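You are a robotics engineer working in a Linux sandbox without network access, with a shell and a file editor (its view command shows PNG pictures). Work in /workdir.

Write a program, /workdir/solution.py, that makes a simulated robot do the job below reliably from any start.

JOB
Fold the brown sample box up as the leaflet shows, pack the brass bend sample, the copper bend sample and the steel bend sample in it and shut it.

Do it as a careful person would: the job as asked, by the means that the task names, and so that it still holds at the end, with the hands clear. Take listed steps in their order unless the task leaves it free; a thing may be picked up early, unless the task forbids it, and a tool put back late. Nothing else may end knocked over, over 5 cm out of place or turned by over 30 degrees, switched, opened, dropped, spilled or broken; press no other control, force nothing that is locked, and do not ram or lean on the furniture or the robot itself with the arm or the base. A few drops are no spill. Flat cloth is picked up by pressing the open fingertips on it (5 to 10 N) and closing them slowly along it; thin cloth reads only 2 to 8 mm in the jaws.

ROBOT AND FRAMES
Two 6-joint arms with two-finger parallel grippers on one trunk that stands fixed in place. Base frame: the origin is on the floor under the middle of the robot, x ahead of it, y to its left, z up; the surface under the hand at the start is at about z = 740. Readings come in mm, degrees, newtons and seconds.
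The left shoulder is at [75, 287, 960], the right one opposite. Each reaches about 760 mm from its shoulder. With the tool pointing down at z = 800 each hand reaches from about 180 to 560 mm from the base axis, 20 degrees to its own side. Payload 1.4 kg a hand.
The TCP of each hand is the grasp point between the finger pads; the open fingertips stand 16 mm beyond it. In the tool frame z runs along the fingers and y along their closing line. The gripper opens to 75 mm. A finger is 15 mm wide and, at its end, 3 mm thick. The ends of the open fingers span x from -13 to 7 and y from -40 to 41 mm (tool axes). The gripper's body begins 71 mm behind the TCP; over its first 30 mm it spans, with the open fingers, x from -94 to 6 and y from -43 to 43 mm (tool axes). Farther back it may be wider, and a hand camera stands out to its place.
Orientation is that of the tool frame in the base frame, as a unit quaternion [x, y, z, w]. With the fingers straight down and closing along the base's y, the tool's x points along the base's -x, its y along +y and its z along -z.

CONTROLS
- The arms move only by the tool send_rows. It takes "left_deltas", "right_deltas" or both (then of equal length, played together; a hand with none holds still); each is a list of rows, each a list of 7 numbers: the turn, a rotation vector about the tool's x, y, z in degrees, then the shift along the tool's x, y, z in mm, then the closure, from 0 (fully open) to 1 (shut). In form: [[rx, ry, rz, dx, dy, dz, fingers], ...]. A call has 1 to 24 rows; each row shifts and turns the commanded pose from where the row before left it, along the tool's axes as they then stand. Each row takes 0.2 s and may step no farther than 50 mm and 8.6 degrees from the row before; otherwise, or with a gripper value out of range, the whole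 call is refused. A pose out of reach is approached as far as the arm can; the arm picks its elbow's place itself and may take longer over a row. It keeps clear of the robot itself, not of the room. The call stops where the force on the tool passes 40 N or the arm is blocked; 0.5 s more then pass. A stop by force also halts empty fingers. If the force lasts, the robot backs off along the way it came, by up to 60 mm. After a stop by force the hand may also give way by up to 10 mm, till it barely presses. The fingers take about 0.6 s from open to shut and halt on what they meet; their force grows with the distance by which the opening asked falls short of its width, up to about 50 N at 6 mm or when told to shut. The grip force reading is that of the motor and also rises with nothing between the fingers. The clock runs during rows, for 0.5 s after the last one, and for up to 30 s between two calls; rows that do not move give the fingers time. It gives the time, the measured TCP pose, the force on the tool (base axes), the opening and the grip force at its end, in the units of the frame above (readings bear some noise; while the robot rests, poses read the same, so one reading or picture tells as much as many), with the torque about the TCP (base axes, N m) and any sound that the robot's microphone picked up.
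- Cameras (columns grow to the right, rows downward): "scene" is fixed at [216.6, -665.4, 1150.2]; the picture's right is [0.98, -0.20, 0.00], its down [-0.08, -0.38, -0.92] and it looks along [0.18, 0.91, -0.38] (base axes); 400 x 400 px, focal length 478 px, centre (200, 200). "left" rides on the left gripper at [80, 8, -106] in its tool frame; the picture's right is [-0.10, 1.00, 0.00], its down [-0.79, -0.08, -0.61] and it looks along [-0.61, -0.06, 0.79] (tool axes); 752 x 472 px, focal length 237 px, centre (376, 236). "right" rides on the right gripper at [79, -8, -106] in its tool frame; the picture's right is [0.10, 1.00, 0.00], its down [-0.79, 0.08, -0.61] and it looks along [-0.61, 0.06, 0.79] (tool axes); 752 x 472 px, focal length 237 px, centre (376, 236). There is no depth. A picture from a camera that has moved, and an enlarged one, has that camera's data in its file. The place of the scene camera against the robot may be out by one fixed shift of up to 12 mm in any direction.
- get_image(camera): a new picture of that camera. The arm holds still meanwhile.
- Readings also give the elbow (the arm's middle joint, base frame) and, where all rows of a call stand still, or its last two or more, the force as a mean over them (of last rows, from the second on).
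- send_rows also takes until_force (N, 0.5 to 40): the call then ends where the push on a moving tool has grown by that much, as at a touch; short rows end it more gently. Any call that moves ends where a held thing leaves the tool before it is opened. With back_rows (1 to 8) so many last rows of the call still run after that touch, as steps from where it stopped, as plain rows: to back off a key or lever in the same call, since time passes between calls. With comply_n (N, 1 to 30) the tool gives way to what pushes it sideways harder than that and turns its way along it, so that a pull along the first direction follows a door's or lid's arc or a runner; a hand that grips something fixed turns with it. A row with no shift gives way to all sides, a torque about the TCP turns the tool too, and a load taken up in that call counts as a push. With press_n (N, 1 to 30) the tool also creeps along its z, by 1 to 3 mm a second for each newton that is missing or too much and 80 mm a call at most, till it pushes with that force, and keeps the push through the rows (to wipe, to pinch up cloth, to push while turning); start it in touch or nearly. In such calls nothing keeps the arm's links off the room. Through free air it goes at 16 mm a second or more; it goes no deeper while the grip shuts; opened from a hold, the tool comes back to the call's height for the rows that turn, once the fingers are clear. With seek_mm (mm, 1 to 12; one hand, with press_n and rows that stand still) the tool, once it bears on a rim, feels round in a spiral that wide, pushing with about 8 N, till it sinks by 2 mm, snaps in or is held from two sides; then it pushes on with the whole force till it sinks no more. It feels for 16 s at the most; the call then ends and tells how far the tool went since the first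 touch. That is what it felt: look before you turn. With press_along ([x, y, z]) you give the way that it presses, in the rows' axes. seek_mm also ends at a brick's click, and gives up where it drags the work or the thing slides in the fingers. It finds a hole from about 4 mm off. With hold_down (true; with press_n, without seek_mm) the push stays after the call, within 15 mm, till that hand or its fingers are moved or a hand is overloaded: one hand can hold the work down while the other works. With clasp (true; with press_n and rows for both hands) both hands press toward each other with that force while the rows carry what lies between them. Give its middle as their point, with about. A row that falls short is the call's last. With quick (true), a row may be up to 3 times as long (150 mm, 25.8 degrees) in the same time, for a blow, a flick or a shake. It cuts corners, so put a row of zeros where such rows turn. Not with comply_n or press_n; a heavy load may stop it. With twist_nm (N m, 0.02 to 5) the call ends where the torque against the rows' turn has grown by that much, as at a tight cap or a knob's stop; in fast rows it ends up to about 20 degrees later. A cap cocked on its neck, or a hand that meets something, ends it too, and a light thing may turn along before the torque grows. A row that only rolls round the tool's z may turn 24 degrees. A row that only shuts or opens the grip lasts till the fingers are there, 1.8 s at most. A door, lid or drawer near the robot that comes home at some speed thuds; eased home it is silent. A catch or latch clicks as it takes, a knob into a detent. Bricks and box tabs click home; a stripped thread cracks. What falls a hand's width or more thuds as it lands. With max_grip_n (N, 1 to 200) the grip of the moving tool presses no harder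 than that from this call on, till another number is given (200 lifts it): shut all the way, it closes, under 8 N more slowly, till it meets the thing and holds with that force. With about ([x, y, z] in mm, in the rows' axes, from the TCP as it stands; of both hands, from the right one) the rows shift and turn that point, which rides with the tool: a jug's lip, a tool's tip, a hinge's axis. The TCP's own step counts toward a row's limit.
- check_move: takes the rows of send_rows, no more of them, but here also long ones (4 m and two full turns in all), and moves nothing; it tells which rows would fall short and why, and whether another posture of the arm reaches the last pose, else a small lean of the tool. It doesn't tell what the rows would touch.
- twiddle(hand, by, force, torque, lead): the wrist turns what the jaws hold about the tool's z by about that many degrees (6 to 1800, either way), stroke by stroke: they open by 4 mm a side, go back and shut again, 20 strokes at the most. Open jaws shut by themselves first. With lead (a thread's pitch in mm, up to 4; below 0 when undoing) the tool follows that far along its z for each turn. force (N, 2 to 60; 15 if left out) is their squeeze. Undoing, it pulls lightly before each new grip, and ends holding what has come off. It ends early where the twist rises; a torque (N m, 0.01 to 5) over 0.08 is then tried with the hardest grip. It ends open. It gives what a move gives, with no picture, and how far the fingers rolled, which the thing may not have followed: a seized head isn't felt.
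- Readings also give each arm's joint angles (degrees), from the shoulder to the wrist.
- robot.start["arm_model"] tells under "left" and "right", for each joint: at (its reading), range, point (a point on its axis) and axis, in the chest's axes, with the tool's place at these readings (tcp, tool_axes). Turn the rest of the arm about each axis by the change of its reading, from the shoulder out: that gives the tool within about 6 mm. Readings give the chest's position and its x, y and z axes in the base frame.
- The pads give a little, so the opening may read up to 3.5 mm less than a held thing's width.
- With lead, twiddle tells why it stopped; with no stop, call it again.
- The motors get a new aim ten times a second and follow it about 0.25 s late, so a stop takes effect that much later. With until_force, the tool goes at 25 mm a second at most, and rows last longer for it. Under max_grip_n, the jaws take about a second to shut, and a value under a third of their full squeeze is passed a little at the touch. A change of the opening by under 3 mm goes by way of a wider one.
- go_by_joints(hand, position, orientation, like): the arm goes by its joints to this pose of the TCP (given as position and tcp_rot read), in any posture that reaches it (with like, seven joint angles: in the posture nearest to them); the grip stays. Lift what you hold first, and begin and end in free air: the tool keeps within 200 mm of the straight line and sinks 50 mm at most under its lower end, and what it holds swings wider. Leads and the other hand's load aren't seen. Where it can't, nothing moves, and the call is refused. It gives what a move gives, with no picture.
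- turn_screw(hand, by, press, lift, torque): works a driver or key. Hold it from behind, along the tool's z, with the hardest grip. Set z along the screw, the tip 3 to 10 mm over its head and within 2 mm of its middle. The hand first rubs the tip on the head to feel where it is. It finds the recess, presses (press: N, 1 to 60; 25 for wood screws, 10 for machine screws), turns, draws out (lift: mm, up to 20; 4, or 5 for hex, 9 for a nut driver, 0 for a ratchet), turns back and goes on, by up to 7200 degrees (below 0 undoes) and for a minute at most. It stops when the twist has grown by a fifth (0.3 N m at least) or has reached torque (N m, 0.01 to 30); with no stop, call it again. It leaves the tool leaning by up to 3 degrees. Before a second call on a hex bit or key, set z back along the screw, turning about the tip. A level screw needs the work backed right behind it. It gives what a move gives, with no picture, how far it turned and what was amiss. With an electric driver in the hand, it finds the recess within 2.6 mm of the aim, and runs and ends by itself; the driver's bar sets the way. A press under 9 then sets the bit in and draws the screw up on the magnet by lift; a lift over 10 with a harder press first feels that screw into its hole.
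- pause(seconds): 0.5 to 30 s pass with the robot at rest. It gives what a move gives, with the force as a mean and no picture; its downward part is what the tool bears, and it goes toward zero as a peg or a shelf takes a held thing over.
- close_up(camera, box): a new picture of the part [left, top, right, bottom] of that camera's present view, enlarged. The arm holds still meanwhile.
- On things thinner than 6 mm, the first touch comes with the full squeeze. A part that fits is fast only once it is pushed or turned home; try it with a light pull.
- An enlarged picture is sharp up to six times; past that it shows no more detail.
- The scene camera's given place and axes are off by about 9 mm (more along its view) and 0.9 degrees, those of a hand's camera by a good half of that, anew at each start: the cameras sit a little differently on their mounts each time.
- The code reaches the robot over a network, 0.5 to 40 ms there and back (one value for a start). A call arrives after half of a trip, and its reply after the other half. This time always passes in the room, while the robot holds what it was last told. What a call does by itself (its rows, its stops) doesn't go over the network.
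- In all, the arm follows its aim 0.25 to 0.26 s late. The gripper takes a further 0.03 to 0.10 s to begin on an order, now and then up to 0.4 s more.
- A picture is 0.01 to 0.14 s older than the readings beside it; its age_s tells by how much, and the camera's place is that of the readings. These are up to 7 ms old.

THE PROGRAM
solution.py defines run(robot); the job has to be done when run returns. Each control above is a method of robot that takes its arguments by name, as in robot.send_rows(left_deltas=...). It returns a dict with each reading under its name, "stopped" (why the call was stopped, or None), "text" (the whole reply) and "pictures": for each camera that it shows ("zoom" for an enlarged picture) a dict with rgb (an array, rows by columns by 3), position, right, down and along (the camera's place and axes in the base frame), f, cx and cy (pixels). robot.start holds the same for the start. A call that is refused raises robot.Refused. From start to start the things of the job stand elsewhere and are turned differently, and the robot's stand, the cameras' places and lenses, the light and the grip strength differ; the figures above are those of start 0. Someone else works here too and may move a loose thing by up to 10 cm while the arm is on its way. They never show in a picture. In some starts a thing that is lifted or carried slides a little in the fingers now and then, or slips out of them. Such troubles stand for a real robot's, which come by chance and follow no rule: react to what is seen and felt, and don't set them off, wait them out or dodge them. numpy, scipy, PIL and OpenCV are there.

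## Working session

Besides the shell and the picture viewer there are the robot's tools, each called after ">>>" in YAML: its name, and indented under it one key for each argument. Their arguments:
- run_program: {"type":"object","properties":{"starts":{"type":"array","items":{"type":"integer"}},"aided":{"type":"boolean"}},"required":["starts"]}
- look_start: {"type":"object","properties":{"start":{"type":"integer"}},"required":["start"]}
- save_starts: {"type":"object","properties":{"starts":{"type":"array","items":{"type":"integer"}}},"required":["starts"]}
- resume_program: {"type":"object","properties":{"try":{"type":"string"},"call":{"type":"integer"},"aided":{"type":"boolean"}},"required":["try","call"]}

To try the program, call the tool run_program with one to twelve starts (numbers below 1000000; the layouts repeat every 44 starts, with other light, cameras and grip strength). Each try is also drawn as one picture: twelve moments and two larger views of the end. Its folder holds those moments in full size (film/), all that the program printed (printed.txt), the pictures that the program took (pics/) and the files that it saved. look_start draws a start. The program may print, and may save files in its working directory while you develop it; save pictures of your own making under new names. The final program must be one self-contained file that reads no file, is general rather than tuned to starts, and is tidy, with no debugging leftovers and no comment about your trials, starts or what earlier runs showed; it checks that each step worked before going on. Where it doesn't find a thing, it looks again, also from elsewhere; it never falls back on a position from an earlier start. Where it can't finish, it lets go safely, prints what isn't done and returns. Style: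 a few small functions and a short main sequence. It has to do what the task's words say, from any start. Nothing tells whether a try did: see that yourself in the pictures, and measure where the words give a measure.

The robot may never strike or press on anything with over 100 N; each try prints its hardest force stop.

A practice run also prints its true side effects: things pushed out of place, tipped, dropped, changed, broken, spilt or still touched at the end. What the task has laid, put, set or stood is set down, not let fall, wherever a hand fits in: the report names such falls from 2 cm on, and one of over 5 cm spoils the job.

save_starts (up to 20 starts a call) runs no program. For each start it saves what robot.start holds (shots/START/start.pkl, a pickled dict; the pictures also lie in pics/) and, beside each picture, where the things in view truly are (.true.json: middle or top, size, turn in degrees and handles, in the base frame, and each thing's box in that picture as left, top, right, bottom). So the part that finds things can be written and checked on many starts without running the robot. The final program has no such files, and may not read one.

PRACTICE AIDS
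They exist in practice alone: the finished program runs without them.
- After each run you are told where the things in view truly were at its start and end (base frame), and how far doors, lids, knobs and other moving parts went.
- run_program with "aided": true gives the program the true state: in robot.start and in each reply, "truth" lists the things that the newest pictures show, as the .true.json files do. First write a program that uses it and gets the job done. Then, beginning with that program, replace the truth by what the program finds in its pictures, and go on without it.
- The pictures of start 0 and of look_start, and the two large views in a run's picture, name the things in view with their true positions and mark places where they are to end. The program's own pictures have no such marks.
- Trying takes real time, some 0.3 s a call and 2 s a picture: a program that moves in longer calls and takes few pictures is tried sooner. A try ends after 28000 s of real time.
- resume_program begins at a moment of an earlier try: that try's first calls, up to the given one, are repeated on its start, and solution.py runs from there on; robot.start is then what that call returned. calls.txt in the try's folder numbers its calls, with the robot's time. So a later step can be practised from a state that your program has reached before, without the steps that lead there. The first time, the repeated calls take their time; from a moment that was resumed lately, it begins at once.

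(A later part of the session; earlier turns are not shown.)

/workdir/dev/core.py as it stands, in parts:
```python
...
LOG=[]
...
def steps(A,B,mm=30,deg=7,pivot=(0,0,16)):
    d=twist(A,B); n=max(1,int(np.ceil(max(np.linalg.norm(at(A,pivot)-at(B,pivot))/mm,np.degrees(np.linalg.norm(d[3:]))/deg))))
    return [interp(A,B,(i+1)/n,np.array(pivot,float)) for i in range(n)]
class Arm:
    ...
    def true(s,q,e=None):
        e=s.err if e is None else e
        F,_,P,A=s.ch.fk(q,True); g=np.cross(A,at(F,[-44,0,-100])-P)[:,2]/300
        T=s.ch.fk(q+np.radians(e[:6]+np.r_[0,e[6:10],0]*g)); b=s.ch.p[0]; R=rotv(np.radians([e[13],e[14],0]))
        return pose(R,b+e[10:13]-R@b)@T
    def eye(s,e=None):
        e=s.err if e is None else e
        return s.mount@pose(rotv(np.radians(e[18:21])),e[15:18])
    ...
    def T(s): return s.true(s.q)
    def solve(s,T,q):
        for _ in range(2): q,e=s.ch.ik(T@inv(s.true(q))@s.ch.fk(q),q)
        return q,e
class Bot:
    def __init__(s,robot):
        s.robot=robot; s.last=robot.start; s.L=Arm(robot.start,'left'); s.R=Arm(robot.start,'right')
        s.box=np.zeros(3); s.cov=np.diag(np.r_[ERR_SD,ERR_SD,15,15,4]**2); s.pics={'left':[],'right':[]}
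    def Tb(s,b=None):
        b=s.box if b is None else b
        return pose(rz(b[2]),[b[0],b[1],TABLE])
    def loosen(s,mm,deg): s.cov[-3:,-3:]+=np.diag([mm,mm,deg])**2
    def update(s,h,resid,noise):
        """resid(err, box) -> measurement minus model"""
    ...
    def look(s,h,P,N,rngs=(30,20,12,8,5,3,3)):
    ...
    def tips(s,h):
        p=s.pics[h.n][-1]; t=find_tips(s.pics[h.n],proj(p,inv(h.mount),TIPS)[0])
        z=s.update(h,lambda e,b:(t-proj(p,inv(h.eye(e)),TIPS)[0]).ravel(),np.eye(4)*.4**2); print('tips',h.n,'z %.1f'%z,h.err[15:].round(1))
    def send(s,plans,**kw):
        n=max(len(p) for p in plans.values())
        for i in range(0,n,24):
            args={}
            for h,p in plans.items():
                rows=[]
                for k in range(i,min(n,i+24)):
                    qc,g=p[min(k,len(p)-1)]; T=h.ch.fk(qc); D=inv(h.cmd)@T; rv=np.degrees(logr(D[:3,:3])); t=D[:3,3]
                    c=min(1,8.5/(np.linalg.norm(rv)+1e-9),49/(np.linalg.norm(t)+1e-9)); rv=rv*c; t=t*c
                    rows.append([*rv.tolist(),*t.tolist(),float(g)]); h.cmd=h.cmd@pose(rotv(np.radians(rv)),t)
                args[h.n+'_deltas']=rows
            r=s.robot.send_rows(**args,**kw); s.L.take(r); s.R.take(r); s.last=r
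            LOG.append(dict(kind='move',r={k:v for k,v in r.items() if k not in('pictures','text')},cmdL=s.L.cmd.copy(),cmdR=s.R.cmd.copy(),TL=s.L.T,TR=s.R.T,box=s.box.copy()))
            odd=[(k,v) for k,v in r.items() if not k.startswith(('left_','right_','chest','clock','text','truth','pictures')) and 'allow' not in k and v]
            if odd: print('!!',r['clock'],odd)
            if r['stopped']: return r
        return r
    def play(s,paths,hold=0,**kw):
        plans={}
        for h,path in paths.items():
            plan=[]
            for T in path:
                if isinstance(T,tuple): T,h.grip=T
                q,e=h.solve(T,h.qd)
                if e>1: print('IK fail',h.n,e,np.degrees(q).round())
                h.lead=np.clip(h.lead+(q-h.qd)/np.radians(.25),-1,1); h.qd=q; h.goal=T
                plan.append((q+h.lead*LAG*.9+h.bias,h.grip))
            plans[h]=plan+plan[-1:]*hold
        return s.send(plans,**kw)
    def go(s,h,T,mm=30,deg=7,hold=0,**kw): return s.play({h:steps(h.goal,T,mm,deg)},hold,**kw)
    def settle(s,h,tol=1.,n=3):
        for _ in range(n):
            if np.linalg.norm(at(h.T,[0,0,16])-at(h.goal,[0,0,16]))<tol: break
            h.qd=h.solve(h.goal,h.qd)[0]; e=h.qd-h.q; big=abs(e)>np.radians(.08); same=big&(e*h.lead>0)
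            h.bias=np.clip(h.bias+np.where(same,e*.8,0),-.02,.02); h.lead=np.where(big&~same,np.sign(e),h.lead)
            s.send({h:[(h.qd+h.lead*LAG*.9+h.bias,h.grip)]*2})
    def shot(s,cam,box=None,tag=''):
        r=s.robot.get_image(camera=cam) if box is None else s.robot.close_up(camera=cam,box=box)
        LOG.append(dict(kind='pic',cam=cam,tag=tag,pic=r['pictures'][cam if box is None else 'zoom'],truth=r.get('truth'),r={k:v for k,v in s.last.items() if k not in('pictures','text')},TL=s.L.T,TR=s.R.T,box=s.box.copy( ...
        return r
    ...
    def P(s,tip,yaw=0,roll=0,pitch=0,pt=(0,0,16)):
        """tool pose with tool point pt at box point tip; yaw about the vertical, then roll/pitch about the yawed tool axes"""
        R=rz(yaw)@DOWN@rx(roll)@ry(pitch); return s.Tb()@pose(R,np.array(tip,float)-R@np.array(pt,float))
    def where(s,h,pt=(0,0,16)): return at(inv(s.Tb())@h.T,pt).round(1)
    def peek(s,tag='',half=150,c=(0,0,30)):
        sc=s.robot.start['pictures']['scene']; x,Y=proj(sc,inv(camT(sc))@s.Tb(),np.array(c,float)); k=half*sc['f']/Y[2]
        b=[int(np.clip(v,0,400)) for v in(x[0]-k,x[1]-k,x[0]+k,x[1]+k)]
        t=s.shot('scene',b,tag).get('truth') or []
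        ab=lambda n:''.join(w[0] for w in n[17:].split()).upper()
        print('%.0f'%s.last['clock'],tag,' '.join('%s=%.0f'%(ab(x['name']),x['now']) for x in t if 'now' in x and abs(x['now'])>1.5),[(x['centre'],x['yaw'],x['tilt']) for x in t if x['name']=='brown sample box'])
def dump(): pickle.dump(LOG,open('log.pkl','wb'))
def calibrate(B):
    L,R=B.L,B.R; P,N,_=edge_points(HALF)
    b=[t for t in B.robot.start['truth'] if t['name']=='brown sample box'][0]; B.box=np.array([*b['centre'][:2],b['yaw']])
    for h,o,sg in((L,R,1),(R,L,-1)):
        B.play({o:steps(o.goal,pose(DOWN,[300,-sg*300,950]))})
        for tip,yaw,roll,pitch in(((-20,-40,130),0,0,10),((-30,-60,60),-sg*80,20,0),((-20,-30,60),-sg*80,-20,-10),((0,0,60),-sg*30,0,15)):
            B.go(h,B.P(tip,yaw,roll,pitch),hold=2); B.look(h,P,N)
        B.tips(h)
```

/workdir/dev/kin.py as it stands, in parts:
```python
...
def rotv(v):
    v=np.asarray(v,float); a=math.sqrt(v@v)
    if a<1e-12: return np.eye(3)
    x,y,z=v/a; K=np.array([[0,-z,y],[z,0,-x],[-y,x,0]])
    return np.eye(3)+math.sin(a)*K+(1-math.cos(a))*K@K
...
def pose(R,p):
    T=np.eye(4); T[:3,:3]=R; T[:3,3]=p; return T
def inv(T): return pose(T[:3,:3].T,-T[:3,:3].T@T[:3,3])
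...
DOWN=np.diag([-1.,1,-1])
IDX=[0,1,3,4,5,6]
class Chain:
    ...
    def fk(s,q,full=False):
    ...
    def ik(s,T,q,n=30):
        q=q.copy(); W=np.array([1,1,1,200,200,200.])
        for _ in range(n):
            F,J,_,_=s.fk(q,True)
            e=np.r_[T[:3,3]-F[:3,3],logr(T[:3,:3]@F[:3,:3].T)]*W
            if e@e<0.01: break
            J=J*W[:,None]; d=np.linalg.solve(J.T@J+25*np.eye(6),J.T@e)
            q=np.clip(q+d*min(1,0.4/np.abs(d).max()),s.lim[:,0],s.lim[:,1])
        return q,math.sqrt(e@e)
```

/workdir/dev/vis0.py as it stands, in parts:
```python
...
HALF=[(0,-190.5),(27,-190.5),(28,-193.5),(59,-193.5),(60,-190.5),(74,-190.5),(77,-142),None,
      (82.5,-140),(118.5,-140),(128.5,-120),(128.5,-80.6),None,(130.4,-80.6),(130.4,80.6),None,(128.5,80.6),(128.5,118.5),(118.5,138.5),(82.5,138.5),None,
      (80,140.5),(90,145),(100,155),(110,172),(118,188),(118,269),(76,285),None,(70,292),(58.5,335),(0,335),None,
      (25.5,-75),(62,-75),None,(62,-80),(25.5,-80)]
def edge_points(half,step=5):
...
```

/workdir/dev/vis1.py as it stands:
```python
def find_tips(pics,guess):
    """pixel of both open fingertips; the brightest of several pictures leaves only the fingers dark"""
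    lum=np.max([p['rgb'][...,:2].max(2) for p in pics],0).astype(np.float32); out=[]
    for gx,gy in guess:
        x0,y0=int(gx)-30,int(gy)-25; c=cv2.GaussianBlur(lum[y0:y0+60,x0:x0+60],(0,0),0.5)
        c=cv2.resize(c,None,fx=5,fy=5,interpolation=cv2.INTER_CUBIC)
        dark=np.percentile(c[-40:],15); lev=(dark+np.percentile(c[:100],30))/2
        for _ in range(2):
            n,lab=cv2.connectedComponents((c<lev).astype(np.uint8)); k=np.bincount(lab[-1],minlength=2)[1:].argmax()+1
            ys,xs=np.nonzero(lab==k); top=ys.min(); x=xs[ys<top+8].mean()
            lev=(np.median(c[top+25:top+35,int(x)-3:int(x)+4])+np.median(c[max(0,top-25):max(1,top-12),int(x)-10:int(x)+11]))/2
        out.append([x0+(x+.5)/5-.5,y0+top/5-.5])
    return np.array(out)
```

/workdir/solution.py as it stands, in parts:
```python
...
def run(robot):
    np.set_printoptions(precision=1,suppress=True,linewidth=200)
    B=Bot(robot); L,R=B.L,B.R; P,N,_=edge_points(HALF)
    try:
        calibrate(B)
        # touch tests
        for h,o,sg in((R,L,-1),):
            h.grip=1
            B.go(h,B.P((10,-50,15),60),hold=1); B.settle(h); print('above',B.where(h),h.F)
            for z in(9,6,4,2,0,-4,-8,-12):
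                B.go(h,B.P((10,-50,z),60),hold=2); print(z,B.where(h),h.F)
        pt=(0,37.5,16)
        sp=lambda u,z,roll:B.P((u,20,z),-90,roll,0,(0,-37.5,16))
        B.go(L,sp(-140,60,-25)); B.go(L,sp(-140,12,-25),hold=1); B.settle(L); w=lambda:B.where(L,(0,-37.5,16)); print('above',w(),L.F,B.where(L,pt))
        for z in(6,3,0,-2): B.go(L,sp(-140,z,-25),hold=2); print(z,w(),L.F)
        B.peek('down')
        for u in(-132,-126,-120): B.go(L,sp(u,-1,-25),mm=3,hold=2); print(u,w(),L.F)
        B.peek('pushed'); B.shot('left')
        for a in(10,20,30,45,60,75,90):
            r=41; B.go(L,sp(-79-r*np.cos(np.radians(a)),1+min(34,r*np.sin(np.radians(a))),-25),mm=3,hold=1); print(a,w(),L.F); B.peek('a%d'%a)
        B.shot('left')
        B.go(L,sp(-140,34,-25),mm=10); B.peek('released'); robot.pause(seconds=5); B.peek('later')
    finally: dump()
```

View /tmp/m.png

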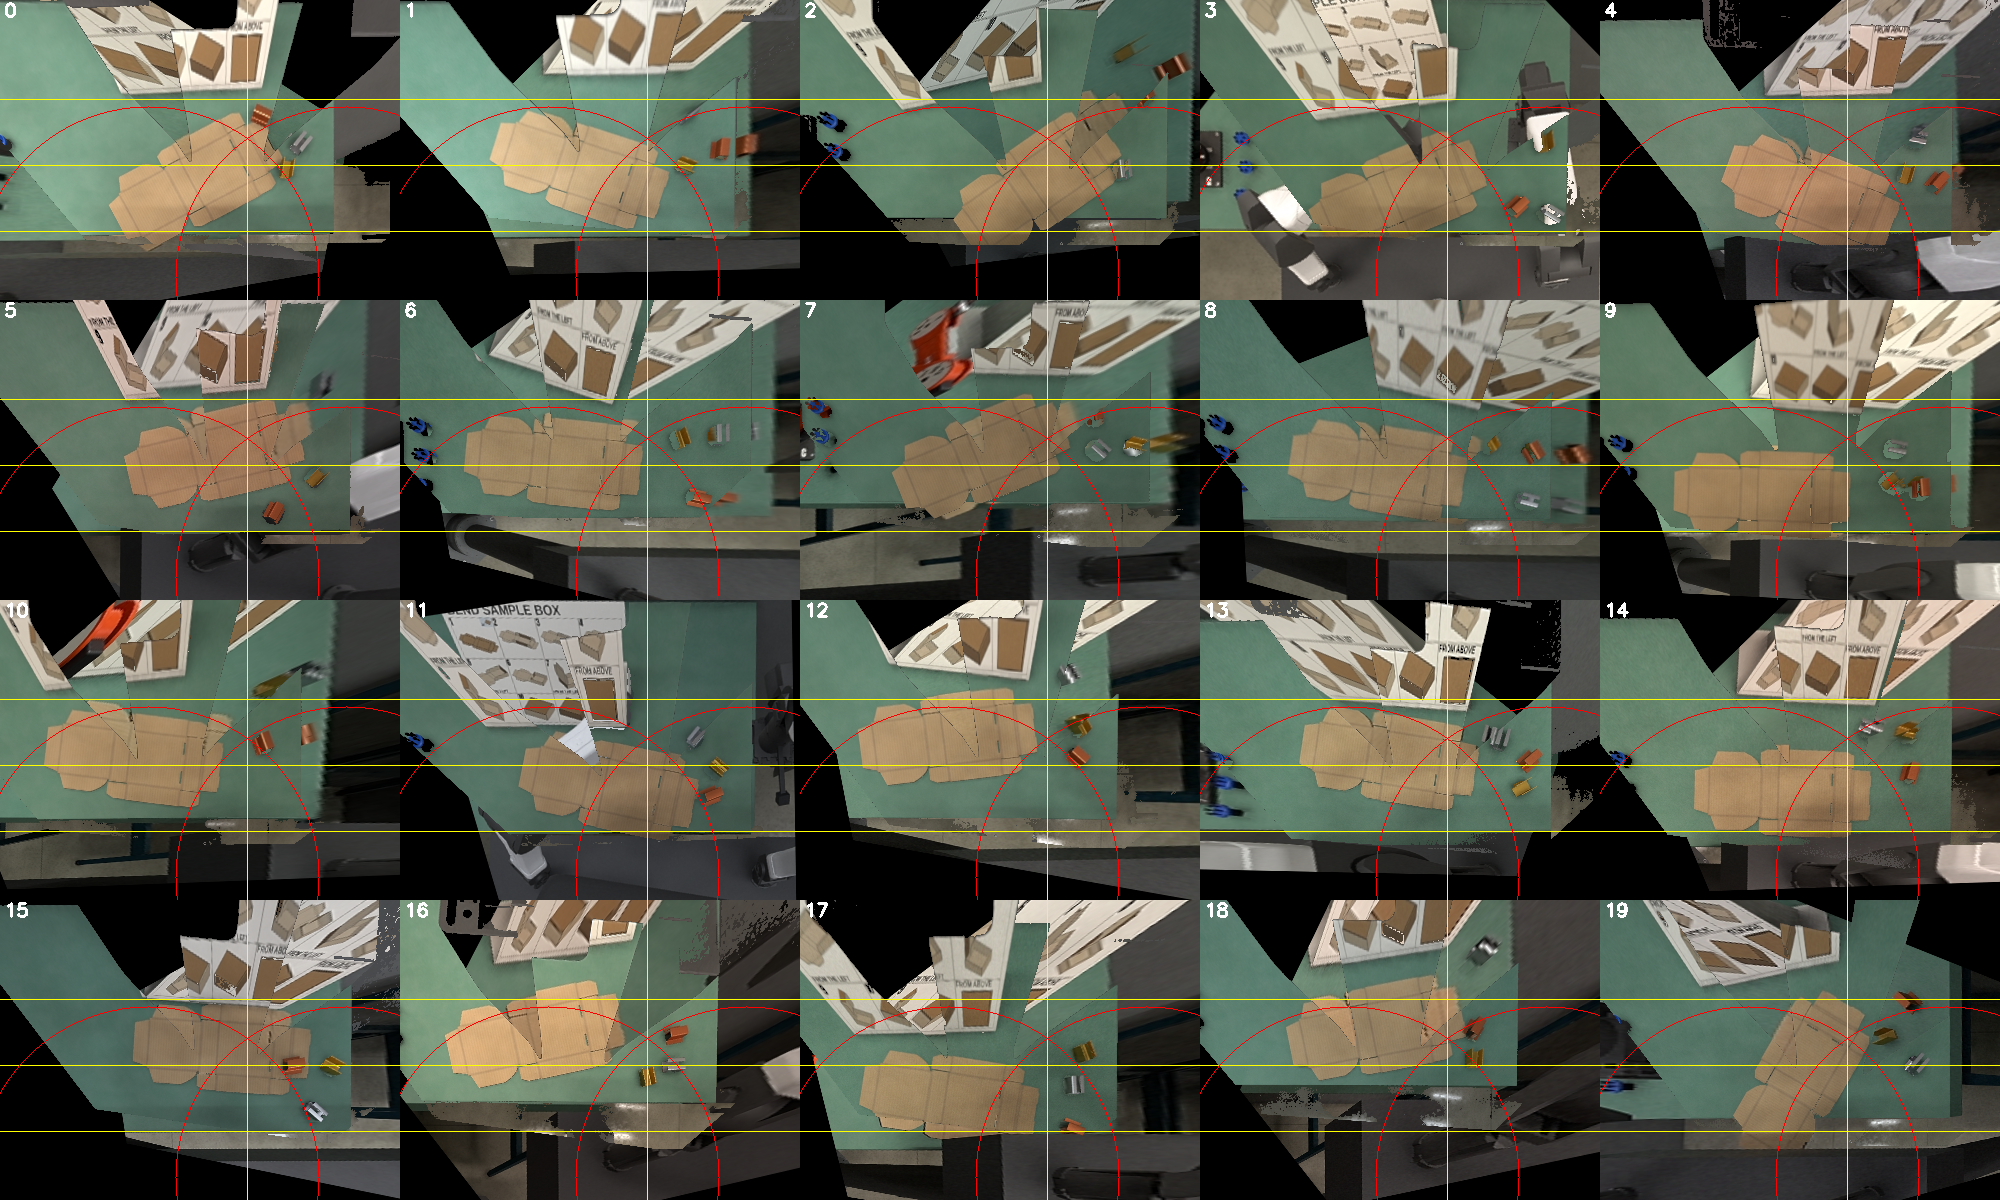

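```bash
cd /workdir
cat > dev/mock.py <<'E'
import sys,pickle,json,numpy as np,os
os.chdir('/tmp')
G={'MOCK':True}; exec(open('/workdir/solution.py').read(),G); globals().update({k:v for k,v in G.items() if not k.startswith('__')})
s=sys.argv[1]; st=pickle.load(open(f'/workdir/shots/{s}/start.pkl','rb'))
st['truth']=list({t['name']:t for c in('scene','left','right') for t in json.load(open(f'/workdir/shots/{s}/pics/000_{c}.true.json'))['things']}.values())
class M:
    Refused=Exception
    def __init__(s): s.start=st; s.r={k:v for k,v in st.items() if k in('stopped','clock') or k.startswith(('left_','right_'))}; s.ch={h:Chain(st['arm_model'][h]) for h in('left','right')}; s.T={h:pose(Rot.from_quat(st[h+'_tcp_rot']).as_matrix(),st[h+'_position']) for h in s.ch}
    def send_rows(s,**k):
        for h in s.ch:
            for row in k.get(h+'_deltas',[]):
                s.T[h]=s.T[h]@pose(rotv(np.radians(row[:3])),row[3:6]); a=np.array(s.r[h+'_joint angles'],float)
                q,e=s.ch[h].ik(s.T[h],np.radians(a[IDX])); a[IDX]=np.degrees(q); s.r[h+'_joint angles']=a
                s.r[h+'_position']=s.T[h][:3,3]; s.r[h+'_tcp_rot']=Rot.from_matrix(s.T[h][:3,:3]).as_quat()
        s.r['clock']+=.5+.2*max(len(v) for n,v in k.items() if 'deltas' in n); return dict(s.r)
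    def pause(s,seconds): return dict(s.r)
for n in('look','tips','peek','shot','settle'): setattr(Bot,n,lambda *a,**k:None)
G['dump']=lambda:None; G['ckpt']=lambda *a:None
G['print']=lambda *a,**k:print(m.r['clock'].__round__(1),*a) if a and str(a[0]).startswith(('IK','#')) else None
m=M(); run(m); print('time',m.r['clock'])
E
python3 - <<'E'
s=open('/workdir/dev/core.py').read()
s=s[:s.index('def calibrate')]
s=s.replace("and 'allow' not in k and v]","and 'allow' not in k and 'so far' not in k and v]")
s=s.replace("r=s.robot.send_rows(**args,**kw);","r=s.robot.send_rows(**args,**kw); s.calls+=1;")
s=s.replace("        LOG.append(dict(kind='pic'","        s.calls+=1\n        LOG.append(dict(kind='pic'")
s=s.replace("s.robot=robot; s.last","s.robot=robot; s.calls=0; s.start=robot.start; s.last").replace("sc=s.robot.start['pictures']","sc=s.start['pictures']")
s+='''def ckpt(B,name):
    d={k:v for k,v in B.__dict__.items() if k not in('robot','L','R')}
    d['L']={k:v for k,v in B.L.__dict__.items() if k!='ch'}; d['R']={k:v for k,v in B.R.__dict__.items() if k!='ch'}
    pickle.dump(d,open(name+'.ck','wb')); print('CKPT',name,'call',B.calls)
def restore(robot,path):
    d=pickle.load(open(path,'rb')); B=Bot.__new__(Bot); B.__dict__.update(d); B.robot=robot
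    for k in 'LR':
        h=Arm.__new__(Arm); h.__dict__.update(d[k]); h.ch=Chain(B.start['arm_model'][h.n]); setattr(B,k,h)
    return B
def setup(B,goal):
    L,R=B.L,B.R; P,N,_=edge_points(HALF)
    b=[t for t in B.start['truth'] if t['name']=='brown sample box'][0]; B.box=np.array([*b['centre'][:2],b['yaw']])
    B.play({R:steps(R.goal,pose(DOWN,[300,-300,950]))})
    for tip,yaw,roll,pitch in(((-20,-20,130),0,0,10),((-30,-40,60),-80,15,0),((-20,-30,60),-80,-20,-10),((0,0,60),-30,0,15)):
        B.go(L,B.P(tip,yaw,roll,pitch),hold=2); B.look(L,P,N)
    B.tips(L)
    B.go(L,B.P((0,0,15),-30),hold=1); B.settle(L); B.go(L,B.P((0,0,-1),-30),mm=4,hold=2); print('press',B.where(L),L.F)
    B.box=np.array(goal,float); B.go(L,B.P((0,0,-1),-30),mm=10,deg=2,hold=2); print('dragged',B.where(L),L.F)
    B.go(L,B.P((0,0,30),-30),mm=10); B.loosen(15,5); B.go(L,B.P((-10,0,110),-20),hold=2); B.look(L,P,N); B.peek('dragged')
    B.play({L:steps(L.goal,pose(DOWN,[300,300,950]))})
    for tip,yaw,roll,pitch in(((-10,-40,120),20,0,0),((-20,-50,60),80,-15,0),((0,-30,60),80,20,-10),((0,-20,60),30,0,10)):
        B.go(R,B.P(tip,yaw,roll,pitch),hold=2); B.look(R,P,N)
    B.tips(R)
'''
open('/workdir/dev/core.py','w').write(s)
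E
cat > dev/e3.py <<'E'
def run(robot):
    np.set_printoptions(precision=1,suppress=True,linewidth=200)
    B=Bot(robot); L,R=B.L,B.R; P,N,_=edge_points(HALF)
    try:
        setup(B,(370,40,0)); ckpt(B,'setup')
        h=R; h.grip=1; H=lambda z:B.P((30,-60,z),80,0,-25,(6,0,16))
        B.go(h,H(15),hold=1); B.settle(h); print('above',B.where(h,(6,0,16)),h.F)
        for z in(3,-1,-4):
            B.go(h,H(z),hold=2); print(z,B.where(h,(6,0,16)),h.F)
        sp=lambda u,z,roll:B.P((u,30,z),-90,roll,0,(0,-37.5,16))
        B.go(L,sp(-140,80,-20)); B.go(L,sp(-140,12,-20),hold=1); B.settle(L); w=lambda:B.where(L,(0,-37.5,16)); print('above',w(),L.F)
        for z in(3,0): B.go(L,sp(-140,z,-20),hold=2); print(z,w(),L.F)
        for u in(-128,-118): B.go(L,sp(u,0,-20),mm=3,hold=2); print(u,w(),L.F)
        B.peek('pushed'); ckpt(B,'pushed')
        for a in(10,20,30,45,60,75,90):
            r=39; B.go(L,sp(-79-r*np.cos(np.radians(a)),1+min(34,r*np.sin(np.radians(a))),-20),mm=3,hold=1); print(a,w(),L.F); B.peek('a%d'%a)
        B.shot('left')
        B.go(L,sp(-140,34,-20),mm=10); B.peek('released'); robot.pause(seconds=5); B.peek('later')
    finally: dump()
E
cat > dev/mk <<'E'
cd /workdir; cat dev/kin.py dev/vis0.py dev/vis1.py dev/core.py dev/$1.py > solution.py; [ -n "$2" ] && python3 dev/mock.py $2 | cut -c1-150 | head -${3:-15}
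E
chmod +x dev/mk; dev/mk e3 13
```

```text
30.2 IK fail right 42.17782721704788 [44. 77. 18. 88. 88. 13.]
time 60.7
```

```bash
cd /workdir; cat > /tmp/p.py <<'E'
s=open('/workdir/dev/kin.py').read()
s=s.replace("""            J=J*W[:,None]; d=np.linalg.solve(J.T@J+25*np.eye(6),J.T@e)""","""            J=J*W[:,None]; d=np.linalg.solve(J.T@J+25*np.eye(6),J.T@e)""")
open('/workdir/dev/kin.py','w').write(s)
s=open('/workdir/dev/core.py').read()
s=s.replace("print('IK fail',h.n,e,np.degrees(q).round())","print('IK fail',h.n,round(e),np.degrees(q).round(),(inv(s.Tb())@T)[:3,3].round())")
open('/workdir/dev/core.py','w').write(s)
E
python3 /tmp/p.py; dev/mk e3 13
```

```text
30.2 IK fail right 42 [44. 77. 18. 88. 88. 13.] [  2. -19.  76.]
time 60.7
```

```bash
cd /workdir; sed -i 's/((0,-20,60),30,0,10)/((-10,-40,60),40,0,-5)/' dev/core.py; dev/mk e3 13
```

```text
time 59.9
```

>>> run_program:
  starts: [13]
  aided: true

```text
start 13: the program ran to its end; ended at 77 s after 62 calls; force stops 0; side effects: none; picture: runs/008_start13/film.png
truly, at the start (base frame, mm): brown sample box middle [410.0, 108.0, 742.0], turned -9.0 degrees; brass bend sample middle [328.0, -221.0, 749.0], turned 119.0 degrees; brown sample box inside top [411.0, 110.0, 743.0], turned -9.0 degrees; copper bend sample middle [410.0, -242.0, 749.0], turned 131.0 degrees; steel bend sample middle [470.0, -155.0, 749.0], turned -16.0 degrees; brown sample box left front ear middle [289.0, 16.0, 742.0], turned to 0.0 degrees (shut 90.0, open 0.0); brown sample box left side middle [307.0, 125.0, 742.0], turned to -0.0 degrees (shut 90.0, open 0.0); brown sample box front wall middle [393.0, 0.0, 742.0], turned to 0.0 degrees (shut 90.0, open 0.0); brown sample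 box wall top middle [388.0, -29.0, 742.0], turned to 0.0 degrees (shut 90.0, open 0.0); brown sample box inner wall middle [383.0, -57.0, 742.0], turned to 0.0 degrees (shut 90.0, open 0.0); brown sample box left back ear middle [325.0, 233.0, 742.0], turned to -0.0 degrees (shut 90.0, open 0.0); brown sample box back wall middle [428.0, 216.0, 742.0], turned to -0.1 degrees (shut 90.0, open 0.0); brown sample box right front ear middle [496.0, -17.0, 742.0], turned to 0.0 degrees (shut 90.0, open 0.0); brown sample box right side middle [514.0, 91.0, 742.0], turned to -0.0 degrees (shut 90.0, open 0.0); brown sample box left lid wing middle [353.0, 338.0, 741.0], turned to 0.0 degrees (shut 90.0, open 0.0); brown sample box right back ear middle [531.0, 199.0, 742.0], turned to -0.0 degrees (shut 90.0, open 0.0)
truly, at the end (base frame, mm): brown sample box middle [422.0, 106.0, 742.0], turned -8.0 degrees; brass bend sample middle [328.0, -221.0, 749.0], turned 119.0 degrees; brown sample box inside top [422.0, 108.0, 743.0], turned -8.0 degrees; copper bend sample middle [410.0, -242.0, 749.0], turned 131.0 degrees; steel bend sample middle [470.0, -155.0, 749.0], turned -16.0 degrees; brown sample box front wall middle [406.0, -3.0, 742.0], turned to 0.0 degrees (shut 90.0, open 0.0); brown sample box left side middle [318.0, 121.0, 742.0], turned to -0.0 degrees (shut 90.0, open 0.0); brown sample box wall top middle [402.0, -31.0, 742.0], turned to 0.0 degrees (shut 90.0, open 0.0); brown sample box right front ear middle [510.0, -18.0, 742.0], turned to 0.0 degrees (shut 90.0, open 0.0); brown sample box left back ear middle [334.0, 229.0, 742.0], turned to 0.0 degrees (shut 90.0, open 0.0); brown sample box right side middle [525.0, 91.0, 742.0], turned to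 0.0 degrees (shut 90.0, open 0.0); brown sample box inner wall middle [398.0, -59.0, 742.0], turned to -0.0 degrees (shut 90.0, open 0.0); brown sample box left front ear middle [303.0, 12.0, 742.0], turned to 0.0 degrees (shut 90.0, open 0.0); brown sample box back wall middle [437.0, 215.0, 742.0], turned to -0.0 degrees (shut 90.0, open 0.0); brown sample box right back ear middle [540.0, 200.0, 742.0], turned to 0.0 degrees (shut 90.0, open 0.0); brown sample box left lid wing middle [359.0, 335.0, 742.0], turned to 0.0 degrees (shut 90.0, open 0.0)
truly, parts that move: brown sample box left front ear turns from 90 (shut) to 0 (open) degrees: 0 at the start, 0 to 0 on the way, 0 at the end; brown sample box left side turns from 90 (shut) to 0 (open) degrees: -0 at the start, -0 to -0 on the way, -0 at the end; brown sample box front wall turns from 90 (shut) to 0 (open) degrees: 0 at the start, 0 to 0 on the way, 0 at the end; brown sample box wall top turns from 90 (shut) to 0 (open) degrees: 0 at the start, 0 to 0 on the way, 0 at the end; brown sample box inner wall turns from 90 (shut) to 0 (open) degrees: 0 at the start, 0 to 0 on the way, -0 at the end; brown sample box left back ear turns from 90 (shut) to 0 (open) degrees: -0 at the start, -0 to -0 on the way, 0 at the end; brown sample box back wall turns from 90 (shut) to 0 (open) degrees: -0.1 at the start, -0.1 to 0 on the way, -0 at the end; brown sample box right front ear turns from 90 (shut) to 0 (open) degrees: 0 at the start, 0 to 0 on the way, 0 at the end
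 tcp innov [ 0.9 -2.1  0.1] z 3.1 box [402.6 113.5  -8.4]
tips left z 2.0 [-2.8 -0.6 -6.1 -0.2  0.3 -0.2]
press [ 4.4 -2.7  3.3] [ 0.2 -0.6  1.2]
dragged [ 3.6 -2.   4.2] [-3.5  3.1  1. ]
look left 159 162 tcp innov [-21.7 -76.2  -0.6] z 5.5 box [402.1 111.   -8.4]
24 dragged  [([410.0, 108.0, 741.0], -9.0, 0)]
IK fail right 40 [46. 65. 28. 80. 90. 34.] [-10. -40. 136.]
look right 192 192 tcp innov [-4.6 -0.3  4.9] z 1.6 box [402.4 108.   -8.6]
IK fail right 28 [45. 66. 28. 80. 86. 27.] [-11. -39. 129.]
IK fail right 26 [45. 67. 28. 80. 84. 21.] [-12. -40. 123.]
IK fail right 24 [45. 68. 28. 79. 82. 14.] [-12. -42. 116.]
IK fail right 23 [45. 69. 28. 79. 81.  7.] [-13. -44. 109.]
IK fail right 22 [45. 70. 28. 79. 79.  1.] [-14. -45. 102.]
IK fail right 23 [45. 70. 28. 79. 78. -6.] [-14. -47.  96.]
IK fail right 24 [ 45.  71.  28.  79.  76. -13.] [-15. -48.  89.]
IK fail right 26 [ 45.  72.  28.  79.  75. -19.] [-15. -49.  82.]
IK fail right 28 [ 45.  73.  28.  79.  74. -26.] [-16. -51.  75.]
look right 121 121 tcp innov [-0.3 -1.4  1.2] z 1.0 box [402.  108.4  -8.7]
IK fail right 22 [ 47.  77.  19.  84.  78. -25.] [-14. -48.  76.]
look right 126 126 tcp innov [ 0.1  0.  -1.5] z 2.3 box [400.8 108.3  -9. ]
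look right 187 193 tcp innov [-1.5  1.6  0.2] z 2.8 box [400.8 107.8  -9.1]
tips right z 1.3 [ 3.   3.2 -2.  -0.2 -0.  -0.5]
CKPT setup call 28
above [ 32.1 -57.5  18.8] [-2.5 -1.2  0.2]
3 [ 34.2 -55.1  13.6] [-0.1  0.4  1.6]
-1 [ 33.5 -56.6   9. ] [-0.6 -0.2  1.4]
-4 [ 33.7 -56.5   6. ] [-0.7 -0.1  1.9]
above [-139.5   30.2   11.8] [-0.7  2.3  0.6]
3 [-141.1   31.     3.1] [0.6 0.5 1.7]
0 [-140.4   30.6    0.5] [ 0.1 -0.1  2. ]
-128 [-126.6   27.8    0.1] [-2.5  1.   0.9]
-118 [-118.7   29.1   -0.8] [-2.2  1.5  0.6]
58 pushed  [([421.0, 106.0, 742.0], -8.0, 0)]
CKPT pushed call 43
10 [-116.3   28.4    8.4] [-0.5  0.4 -2.1]
60 a10  [([422.0, 106.0, 742.0], -8.0, 0)]
20 [-114.9   27.8   15.1] [-0.1 -0.1 -2.6]
61 a20  [([422.0, 106.0, 742.0], -8.0, 0)]
30 [-112.1   28.1   21.2] [-0.5 -0.6 -2.5]
63 a30  [([422.0, 106.0, 742.0], -8.0, 0)]
45 [-106.3   28.4   29.5] [-0.3 -1.1 -2.3]
64 a45  [([422.0, 106.0, 742.0], -8.0, 0)]
60 [-97.8  27.7  35.8] [-1.1  0.4 -2.9]
66 a60  [([422.0, 106.0, 742.0], -8.0, 0)]
75 [-88.7  28.5  36. ] [-3.6  1.9  0.7]
67 a75  [([422.0, 106.0, 742.0], -8.0, 0)]
90 [-78.8  29.3  36.4] [-2.6  1.3  0.2]
69 a90  [([422.0, 106.0, 742.0], -8.0, 0)]
71 released  [([422.0, 106.0, 742.0], -8.0, 0)]
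71 later  [([422.0, 106.0, 742.0], -8.0, 0)]
```

```bash
cd /workdir; cat > /tmp/c.py <<'E'
import pickle,sys
exec(open('dev/kin.py').read())
np.set_printoptions(precision=2,suppress=True,linewidth=200,sign=' ',floatmode='fixed')
st=pickle.load(open('shots/13/start.pkl','rb'))
L=pickle.load(open('runs/008_start13/log.pkl','rb'))
for h in('left','right'):
    ch=Chain(st['arm_model'][h]); pc=None; pq=None
    for e in L:
        if e['kind']!='move': continue
        r=e['r']; c=e['cmd'+h[0].upper()]
        if pc is not None and np.allclose(pc,c): continue
        pc=c; T=pose(Rot.from_quat(r[h+'_tcp_rot']).as_matrix(),r[h+'_position']); q=ch.ik(T,np.radians(np.array(r[h+'_joint angles'])[IDX]))[0]; qc=ch.ik(c,q)[0]
        F,J,Pj,A=ch.fk(q,True); tau=J[:3].T@np.array(r[h+'_ft_force'])/1000+J[3:].T@np.array(r[h+'_wrist_torque'])
        g=np.cross(A,(F@[-44,0,-100,1])[:3]-Pj)[:,2]/300
        if pq is not None: print('%.0f'%r['clock'],h[0],'dq',np.degrees(q-pq).clip(-9,9).round(1),'lag',np.degrees(qc-q),'tau',tau,'g',g[1:3])
        pq=q
E
python3 /tmp/c.py | sed 's/0 / /g' | cut -c1-170
```

```text
4 l dq [-9.0  9.0 -9.0  8.7 -4.0 -9.00] lag [-0.29  0.83 -0.76  0.94 -0.87 -0.80] tau [ 0.05  0.72  1.44  1.1  0.14 -0.03] g [-1.42 -0.77]
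7 l dq [ 7.3  2.7  9.0 -9.0 -8.0 -9.00] lag [ 0.4 -0.25  0.57 -0.46 -0.65 -0.67] tau [-0.03 -0.49 -0.95 -0.66  0.03 -0.04] g [-1.39 -0.71]
9 l dq [ 5.5 -9.0  9.0 -9.0  9.0  3.80] lag [ 0.33 -1.31  0.92 -1.01  0.86  0.48] tau [ 0.07 -0.06 -0.82 -0.52 -0.08 -0.15] g [-1.17 -0.83]
12 l dq [-9.0  9.0 -9.0  9.0 -3.6  9.00] lag [-0.17  1.4 -0.81  0.68 -0.51  0.86] tau [ 0.13  1.14  1.8  1.3 -0.03  0.04] g [-1.49 -0.72]
14 l dq [-0.7 -9.0  9.0 -9.0 -2.0 -0.50] lag [-0.27 -1.49  0.67 -1.35 -0.64 -0.61] tau [ 0.22 -0.5 -1.31 -0.94 -0.07  0.02] g [-1.39 -0.73]
15 l dq [-0.0 -0.4 -0.0 -1.2  0.3 -0.20] lag [-0.22 -1.51 -0.86 -0.77  0.63 -0.44] tau [ 0.11  0.88  0.74  0.23 -0.11  0.07] g [-1.4 -0.75]
16 l dq [ 0.1 -0.1 -0.0 -0.1 -0.2  0.40] lag [-0.31 -1.47 -0.88  0.56 -0.73  0.52] tau [ 0.08  0.58 -0.01 -0.34  0.05 -0.04] g [-1.4 -0.75]
17 l dq [-0.0 -0.0 -0.0  0.3 -0.0 -0.00] lag [-0.37 -1.46 -0.85  0.71 -0.68 -0.76] tau [ 0.14  0.65  0.69  0.27 -0.03  0.08] g [-1.4 -0.75]
18 l dq [-0.0  1.3  0.4 -2.5 -0.1 -0.10] lag [-0.34  0.96  1.0 -0.57 -0.59 -0.62] tau [ 0.11 -0.64 -0.55 -0.14  0.02  0.00] g [-1.41 -0.74]
21 l dq [ 9.0  2.6 -5.2  2.9 -0.2  9.00] lag [ 0.34  0.89 -0.31  0.19 -0.45  0.75] tau [-0.18  0.41  1.23  0.93  0.15 -0.08] g [-1.45 -0.76]
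22 l dq [-0.0 -2.8 -0.7  4.0  0.0  0.20] lag [ 0.32 -1.5 -1.3  1.18 -0.49  0.44] tau [ 0.06  0.84  0.61  0.08  0.06 -0.04] g [-1.44 -0.78]
24 l dq [-0.2 -8.8 -4.6  9.0  0.0  9.00] lag [ 0.14 -0.84 -1.44  0.8 -0.52  0.88] tau [ 0.08  0.76  0.82  0.34  0.05 -0.05] g [-1.41 -0.84]
27 l dq [-9.0 -9.0  9.0  5.0  1.1 -9.00] lag [-0.54 -0.73  0.51  1.03  0.37 -1.87] tau [-0.04 -0.23 -1.03 -0.75 -0.09  0.03] g [-0.9 -0.86]
5 l dq [ 9.0 -2.3  9.0 -9.0  9.0 -9.00] lag [ 0.39  0.62  0.52 -1.47  0.98 -2.00] tau [-0.13 -0.53 -1.01 -0.46  0.15 -0.09] g [-0.84 -0.83]
52 l dq [ 0.2  9.0  6.9 -9.0  0.2 -1.10] lag [ 0.34  0.73  0.11 -0.53  0.86 -0.32] tau [-0.14 -0.47 -0.11  0.11  0.21  0.00] g [-0.84 -0.63]
52 l dq [ 0.0  0.2 -0.3 -0.2 -0.0 -0.10] lag [ 0.49  0.82 -1.13  0.96  0.97 -0.24] tau [-0.46  0.2  0.78  0.43  0.21  0.06] g [-0.84 -0.64]
54 l dq [ 0.2  1.8  0.9 -2.7  0.2  0.20] lag [ 0.31  1.12 -0.01 -0.19  0.8 -0.33] tau [-0.25 -0.55 -0.51 -0.15  0.21 -0.02] g [-0.84 -0.60]
55 l dq [-0.0  0.7  0.1 -0.9 -0.0 -0.00] lag [ 0.35  1.17  0.07 -0.19  0.82 -0.28] tau [ 0.03 -0.55 -0.61 -0.23  0.01 -0.02] g [-0.84 -0.59]
57 l dq [-1.3  2.0 -2.8  0.4 -0.4 -1.80] lag [-0.4  0.67 -0.88  0.81 -0.59 -0.51] tau [ 0.03  0.19  0.91  0.49  0.02  0.14] g [-0.88 -0.61]
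58 l dq [-1.3  1.1 -1.4  0.2 -0.4 -1.20] lag [-0.4  0.75 -1.35  1.25 -0.71 -0.55] tau [ 0.07  0.54  1.37  0.7 -0.06  0.16] g [-0.9 -0.61]
6 l dq [-0.3 -1.9 -0.8  2.4 -0.2 -0.20] lag [-0.17 -0.93 -1.05  1.0 -0.5 -0.41] tau [-0.09  0.66  0.66  0.22 -0.05  0.10] g [-0.91 -0.65]
61 l dq [-0.1 -1.2 -0.8  1.9 -0.0 -0.10] lag [-0.32 -0.94 -1.0  0.92 -0.54 -0.56] tau [ 0.0  0.68  0.49  0.09 -0.16  0.09] g [-0.92 -0.67]
63 l dq [-0.4 -0.9 -0.9  1.8 -0.1 -0.40] lag [-0.25 -0.9 -1.05  0.93 -0.5 -0.50] tau [ 0.19  0.65  0.47  0.08 -0.23  0.10] g [-0.92 -0.69]
64 l dq [-0.8 -0.8 -1.7  2.5 -0.2 -0.60] lag [-0.21 -0.82 -1.09  0.83 -0.46 -0.57] tau [ 0.32  0.53  0.25 -0.05 -0.29  0.08] g [-0.94 -0.72]
66 l dq [-0.8 -0.0 -2.0  1.6 -0.2 -0.90] lag [-0.32 -0.71 -1.16  1.07 -0.51 -0.57] tau [ 0.02  0.99  1.08  0.37 -0.19  0.15] g [-0.96 -0.74]
67 l dq [-1.0  1.5 -2.2  0.8 -0.2 -0.90] lag [-0.27  0.93 -0.9  0.61 -0.63 -0.62] tau [-0.04  0.3  1.36  0.77  0.07  0.21] g [-0.99 -0.75]
69 l dq [-1.1  1.4 -2.0  0.5 -0.4 -1.20] lag [-0.13  1.07 -0.98  0.53 -0.5 -0.36] tau [-0.04  0.33  1.06  0.59  0.02  0.18] g [-1.02 -0.76]
71 l dq [ 7.1 -8.5  9.0 -2.1  2.3  7.10] lag [ 0.27 -1.12  0.38 -0.34  0.71  0.82] tau [-0.01  0.02 -0.54 -0.33 -0.01 -0.11] g [-0.84 -0.71]
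3 r dq [ 9.0  9.0 -9.0  9.0 -0.1  9.00] lag [ 0.18  0.6  0.96 -1.43  0.41  0.33] tau [ 0.05  1.09  1.52  1.56  0.02 -0.19] g [-1.68 -0.88]
33 r dq [-0.5  7.7 -0.2 -1.6 -9.0 -9.00] lag [ 0.07  0.87  1.11 -0.26 -0.92 -0.72] tau [-0.31 -0.51 -0.06  0.32  0.09  0.08] g [-1.69 -0.85]
35 r dq [ 9.0 -9.0  9.0 -9.0  9.0  6.60] lag [ 0.2 -1.51  0.08 -0.73  0.72  0.35] tau [ 0.36  0.08 -0.75 -0.77 -0.24 -0.03] g [-1.65 -0.94]
38 r dq [-7.8  9.0 -9.0  9.0 -9.0  9.00] lag [-0.31  1.3 -0.74  0.49 -0.55  0.63] tau [ 0.48  0.9  1.54  1.45 -0.08 -0.10] g [-1.7 -0.90]
4 r dq [-5.9 -9.0  9.0 -9.0 -9.0 -9.00] lag [-0.31 -1.52  0.59 -1.09 -0.66 -0.97] tau [-0.43 -0.35 -1.48 -1.12  0.2 -0.12] g [-1.59 -0.92]
41 r dq [-0.1 -0.3 -0.1 -0.5  0.3 -0.60] lag [-0.34 -1.72 -0.89 -0.97  0.57 -0.63] tau [ 0.33  0.87  0.66  0.26 -0.12  0.05] g [-1.6 -0.93]
42 r dq [-0.0 -0.8  0.0 -0.4 -0.5 -0.00] lag [-0.29 -1.12 -1.01 -0.54 -0.45  0.72] tau [-0.38  0.68  0.53  0.2  0.18 -0.03] g [-1.61 -0.94]
43 r dq [ 0.0  0.1 -0.2  0.0  0.4  0.30] lag [-0.32  0.62 -0.95  0.67  0.66  0.72] tau [ 0.44  0.35  0.85  0.58 -0.15  0.08] g [-1.61 -0.94]
44 r dq [ 0.0  0.5  0.7 -2.1  0.1  0.10] lag [-0.32  1.5  0.43 -0.37  0.55  0.60] tau [ 0.64 -0.92 -0.43 -0.01 -0.26  0.02] g [-1.61 -0.94]
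46 r dq [-0.0  0.6 -0.0 -0.1  0.1 -0.00] lag [-0.31  1.41  0.59 -0.92  0.48  0.62] tau [-0.03 -0.97 -0.6 -0.13 -0.02  0.00] g [-1.61 -0.94]
47 r dq [-0.0  0.4  0.0 -0.4  0.0  0.20] lag [-0.3  1.37  0.65 -0.94  0.45  0.47] tau [-0.06 -1.08 -0.79 -0.26 -0.04  0.00] g [-1.61 -0.93]
```

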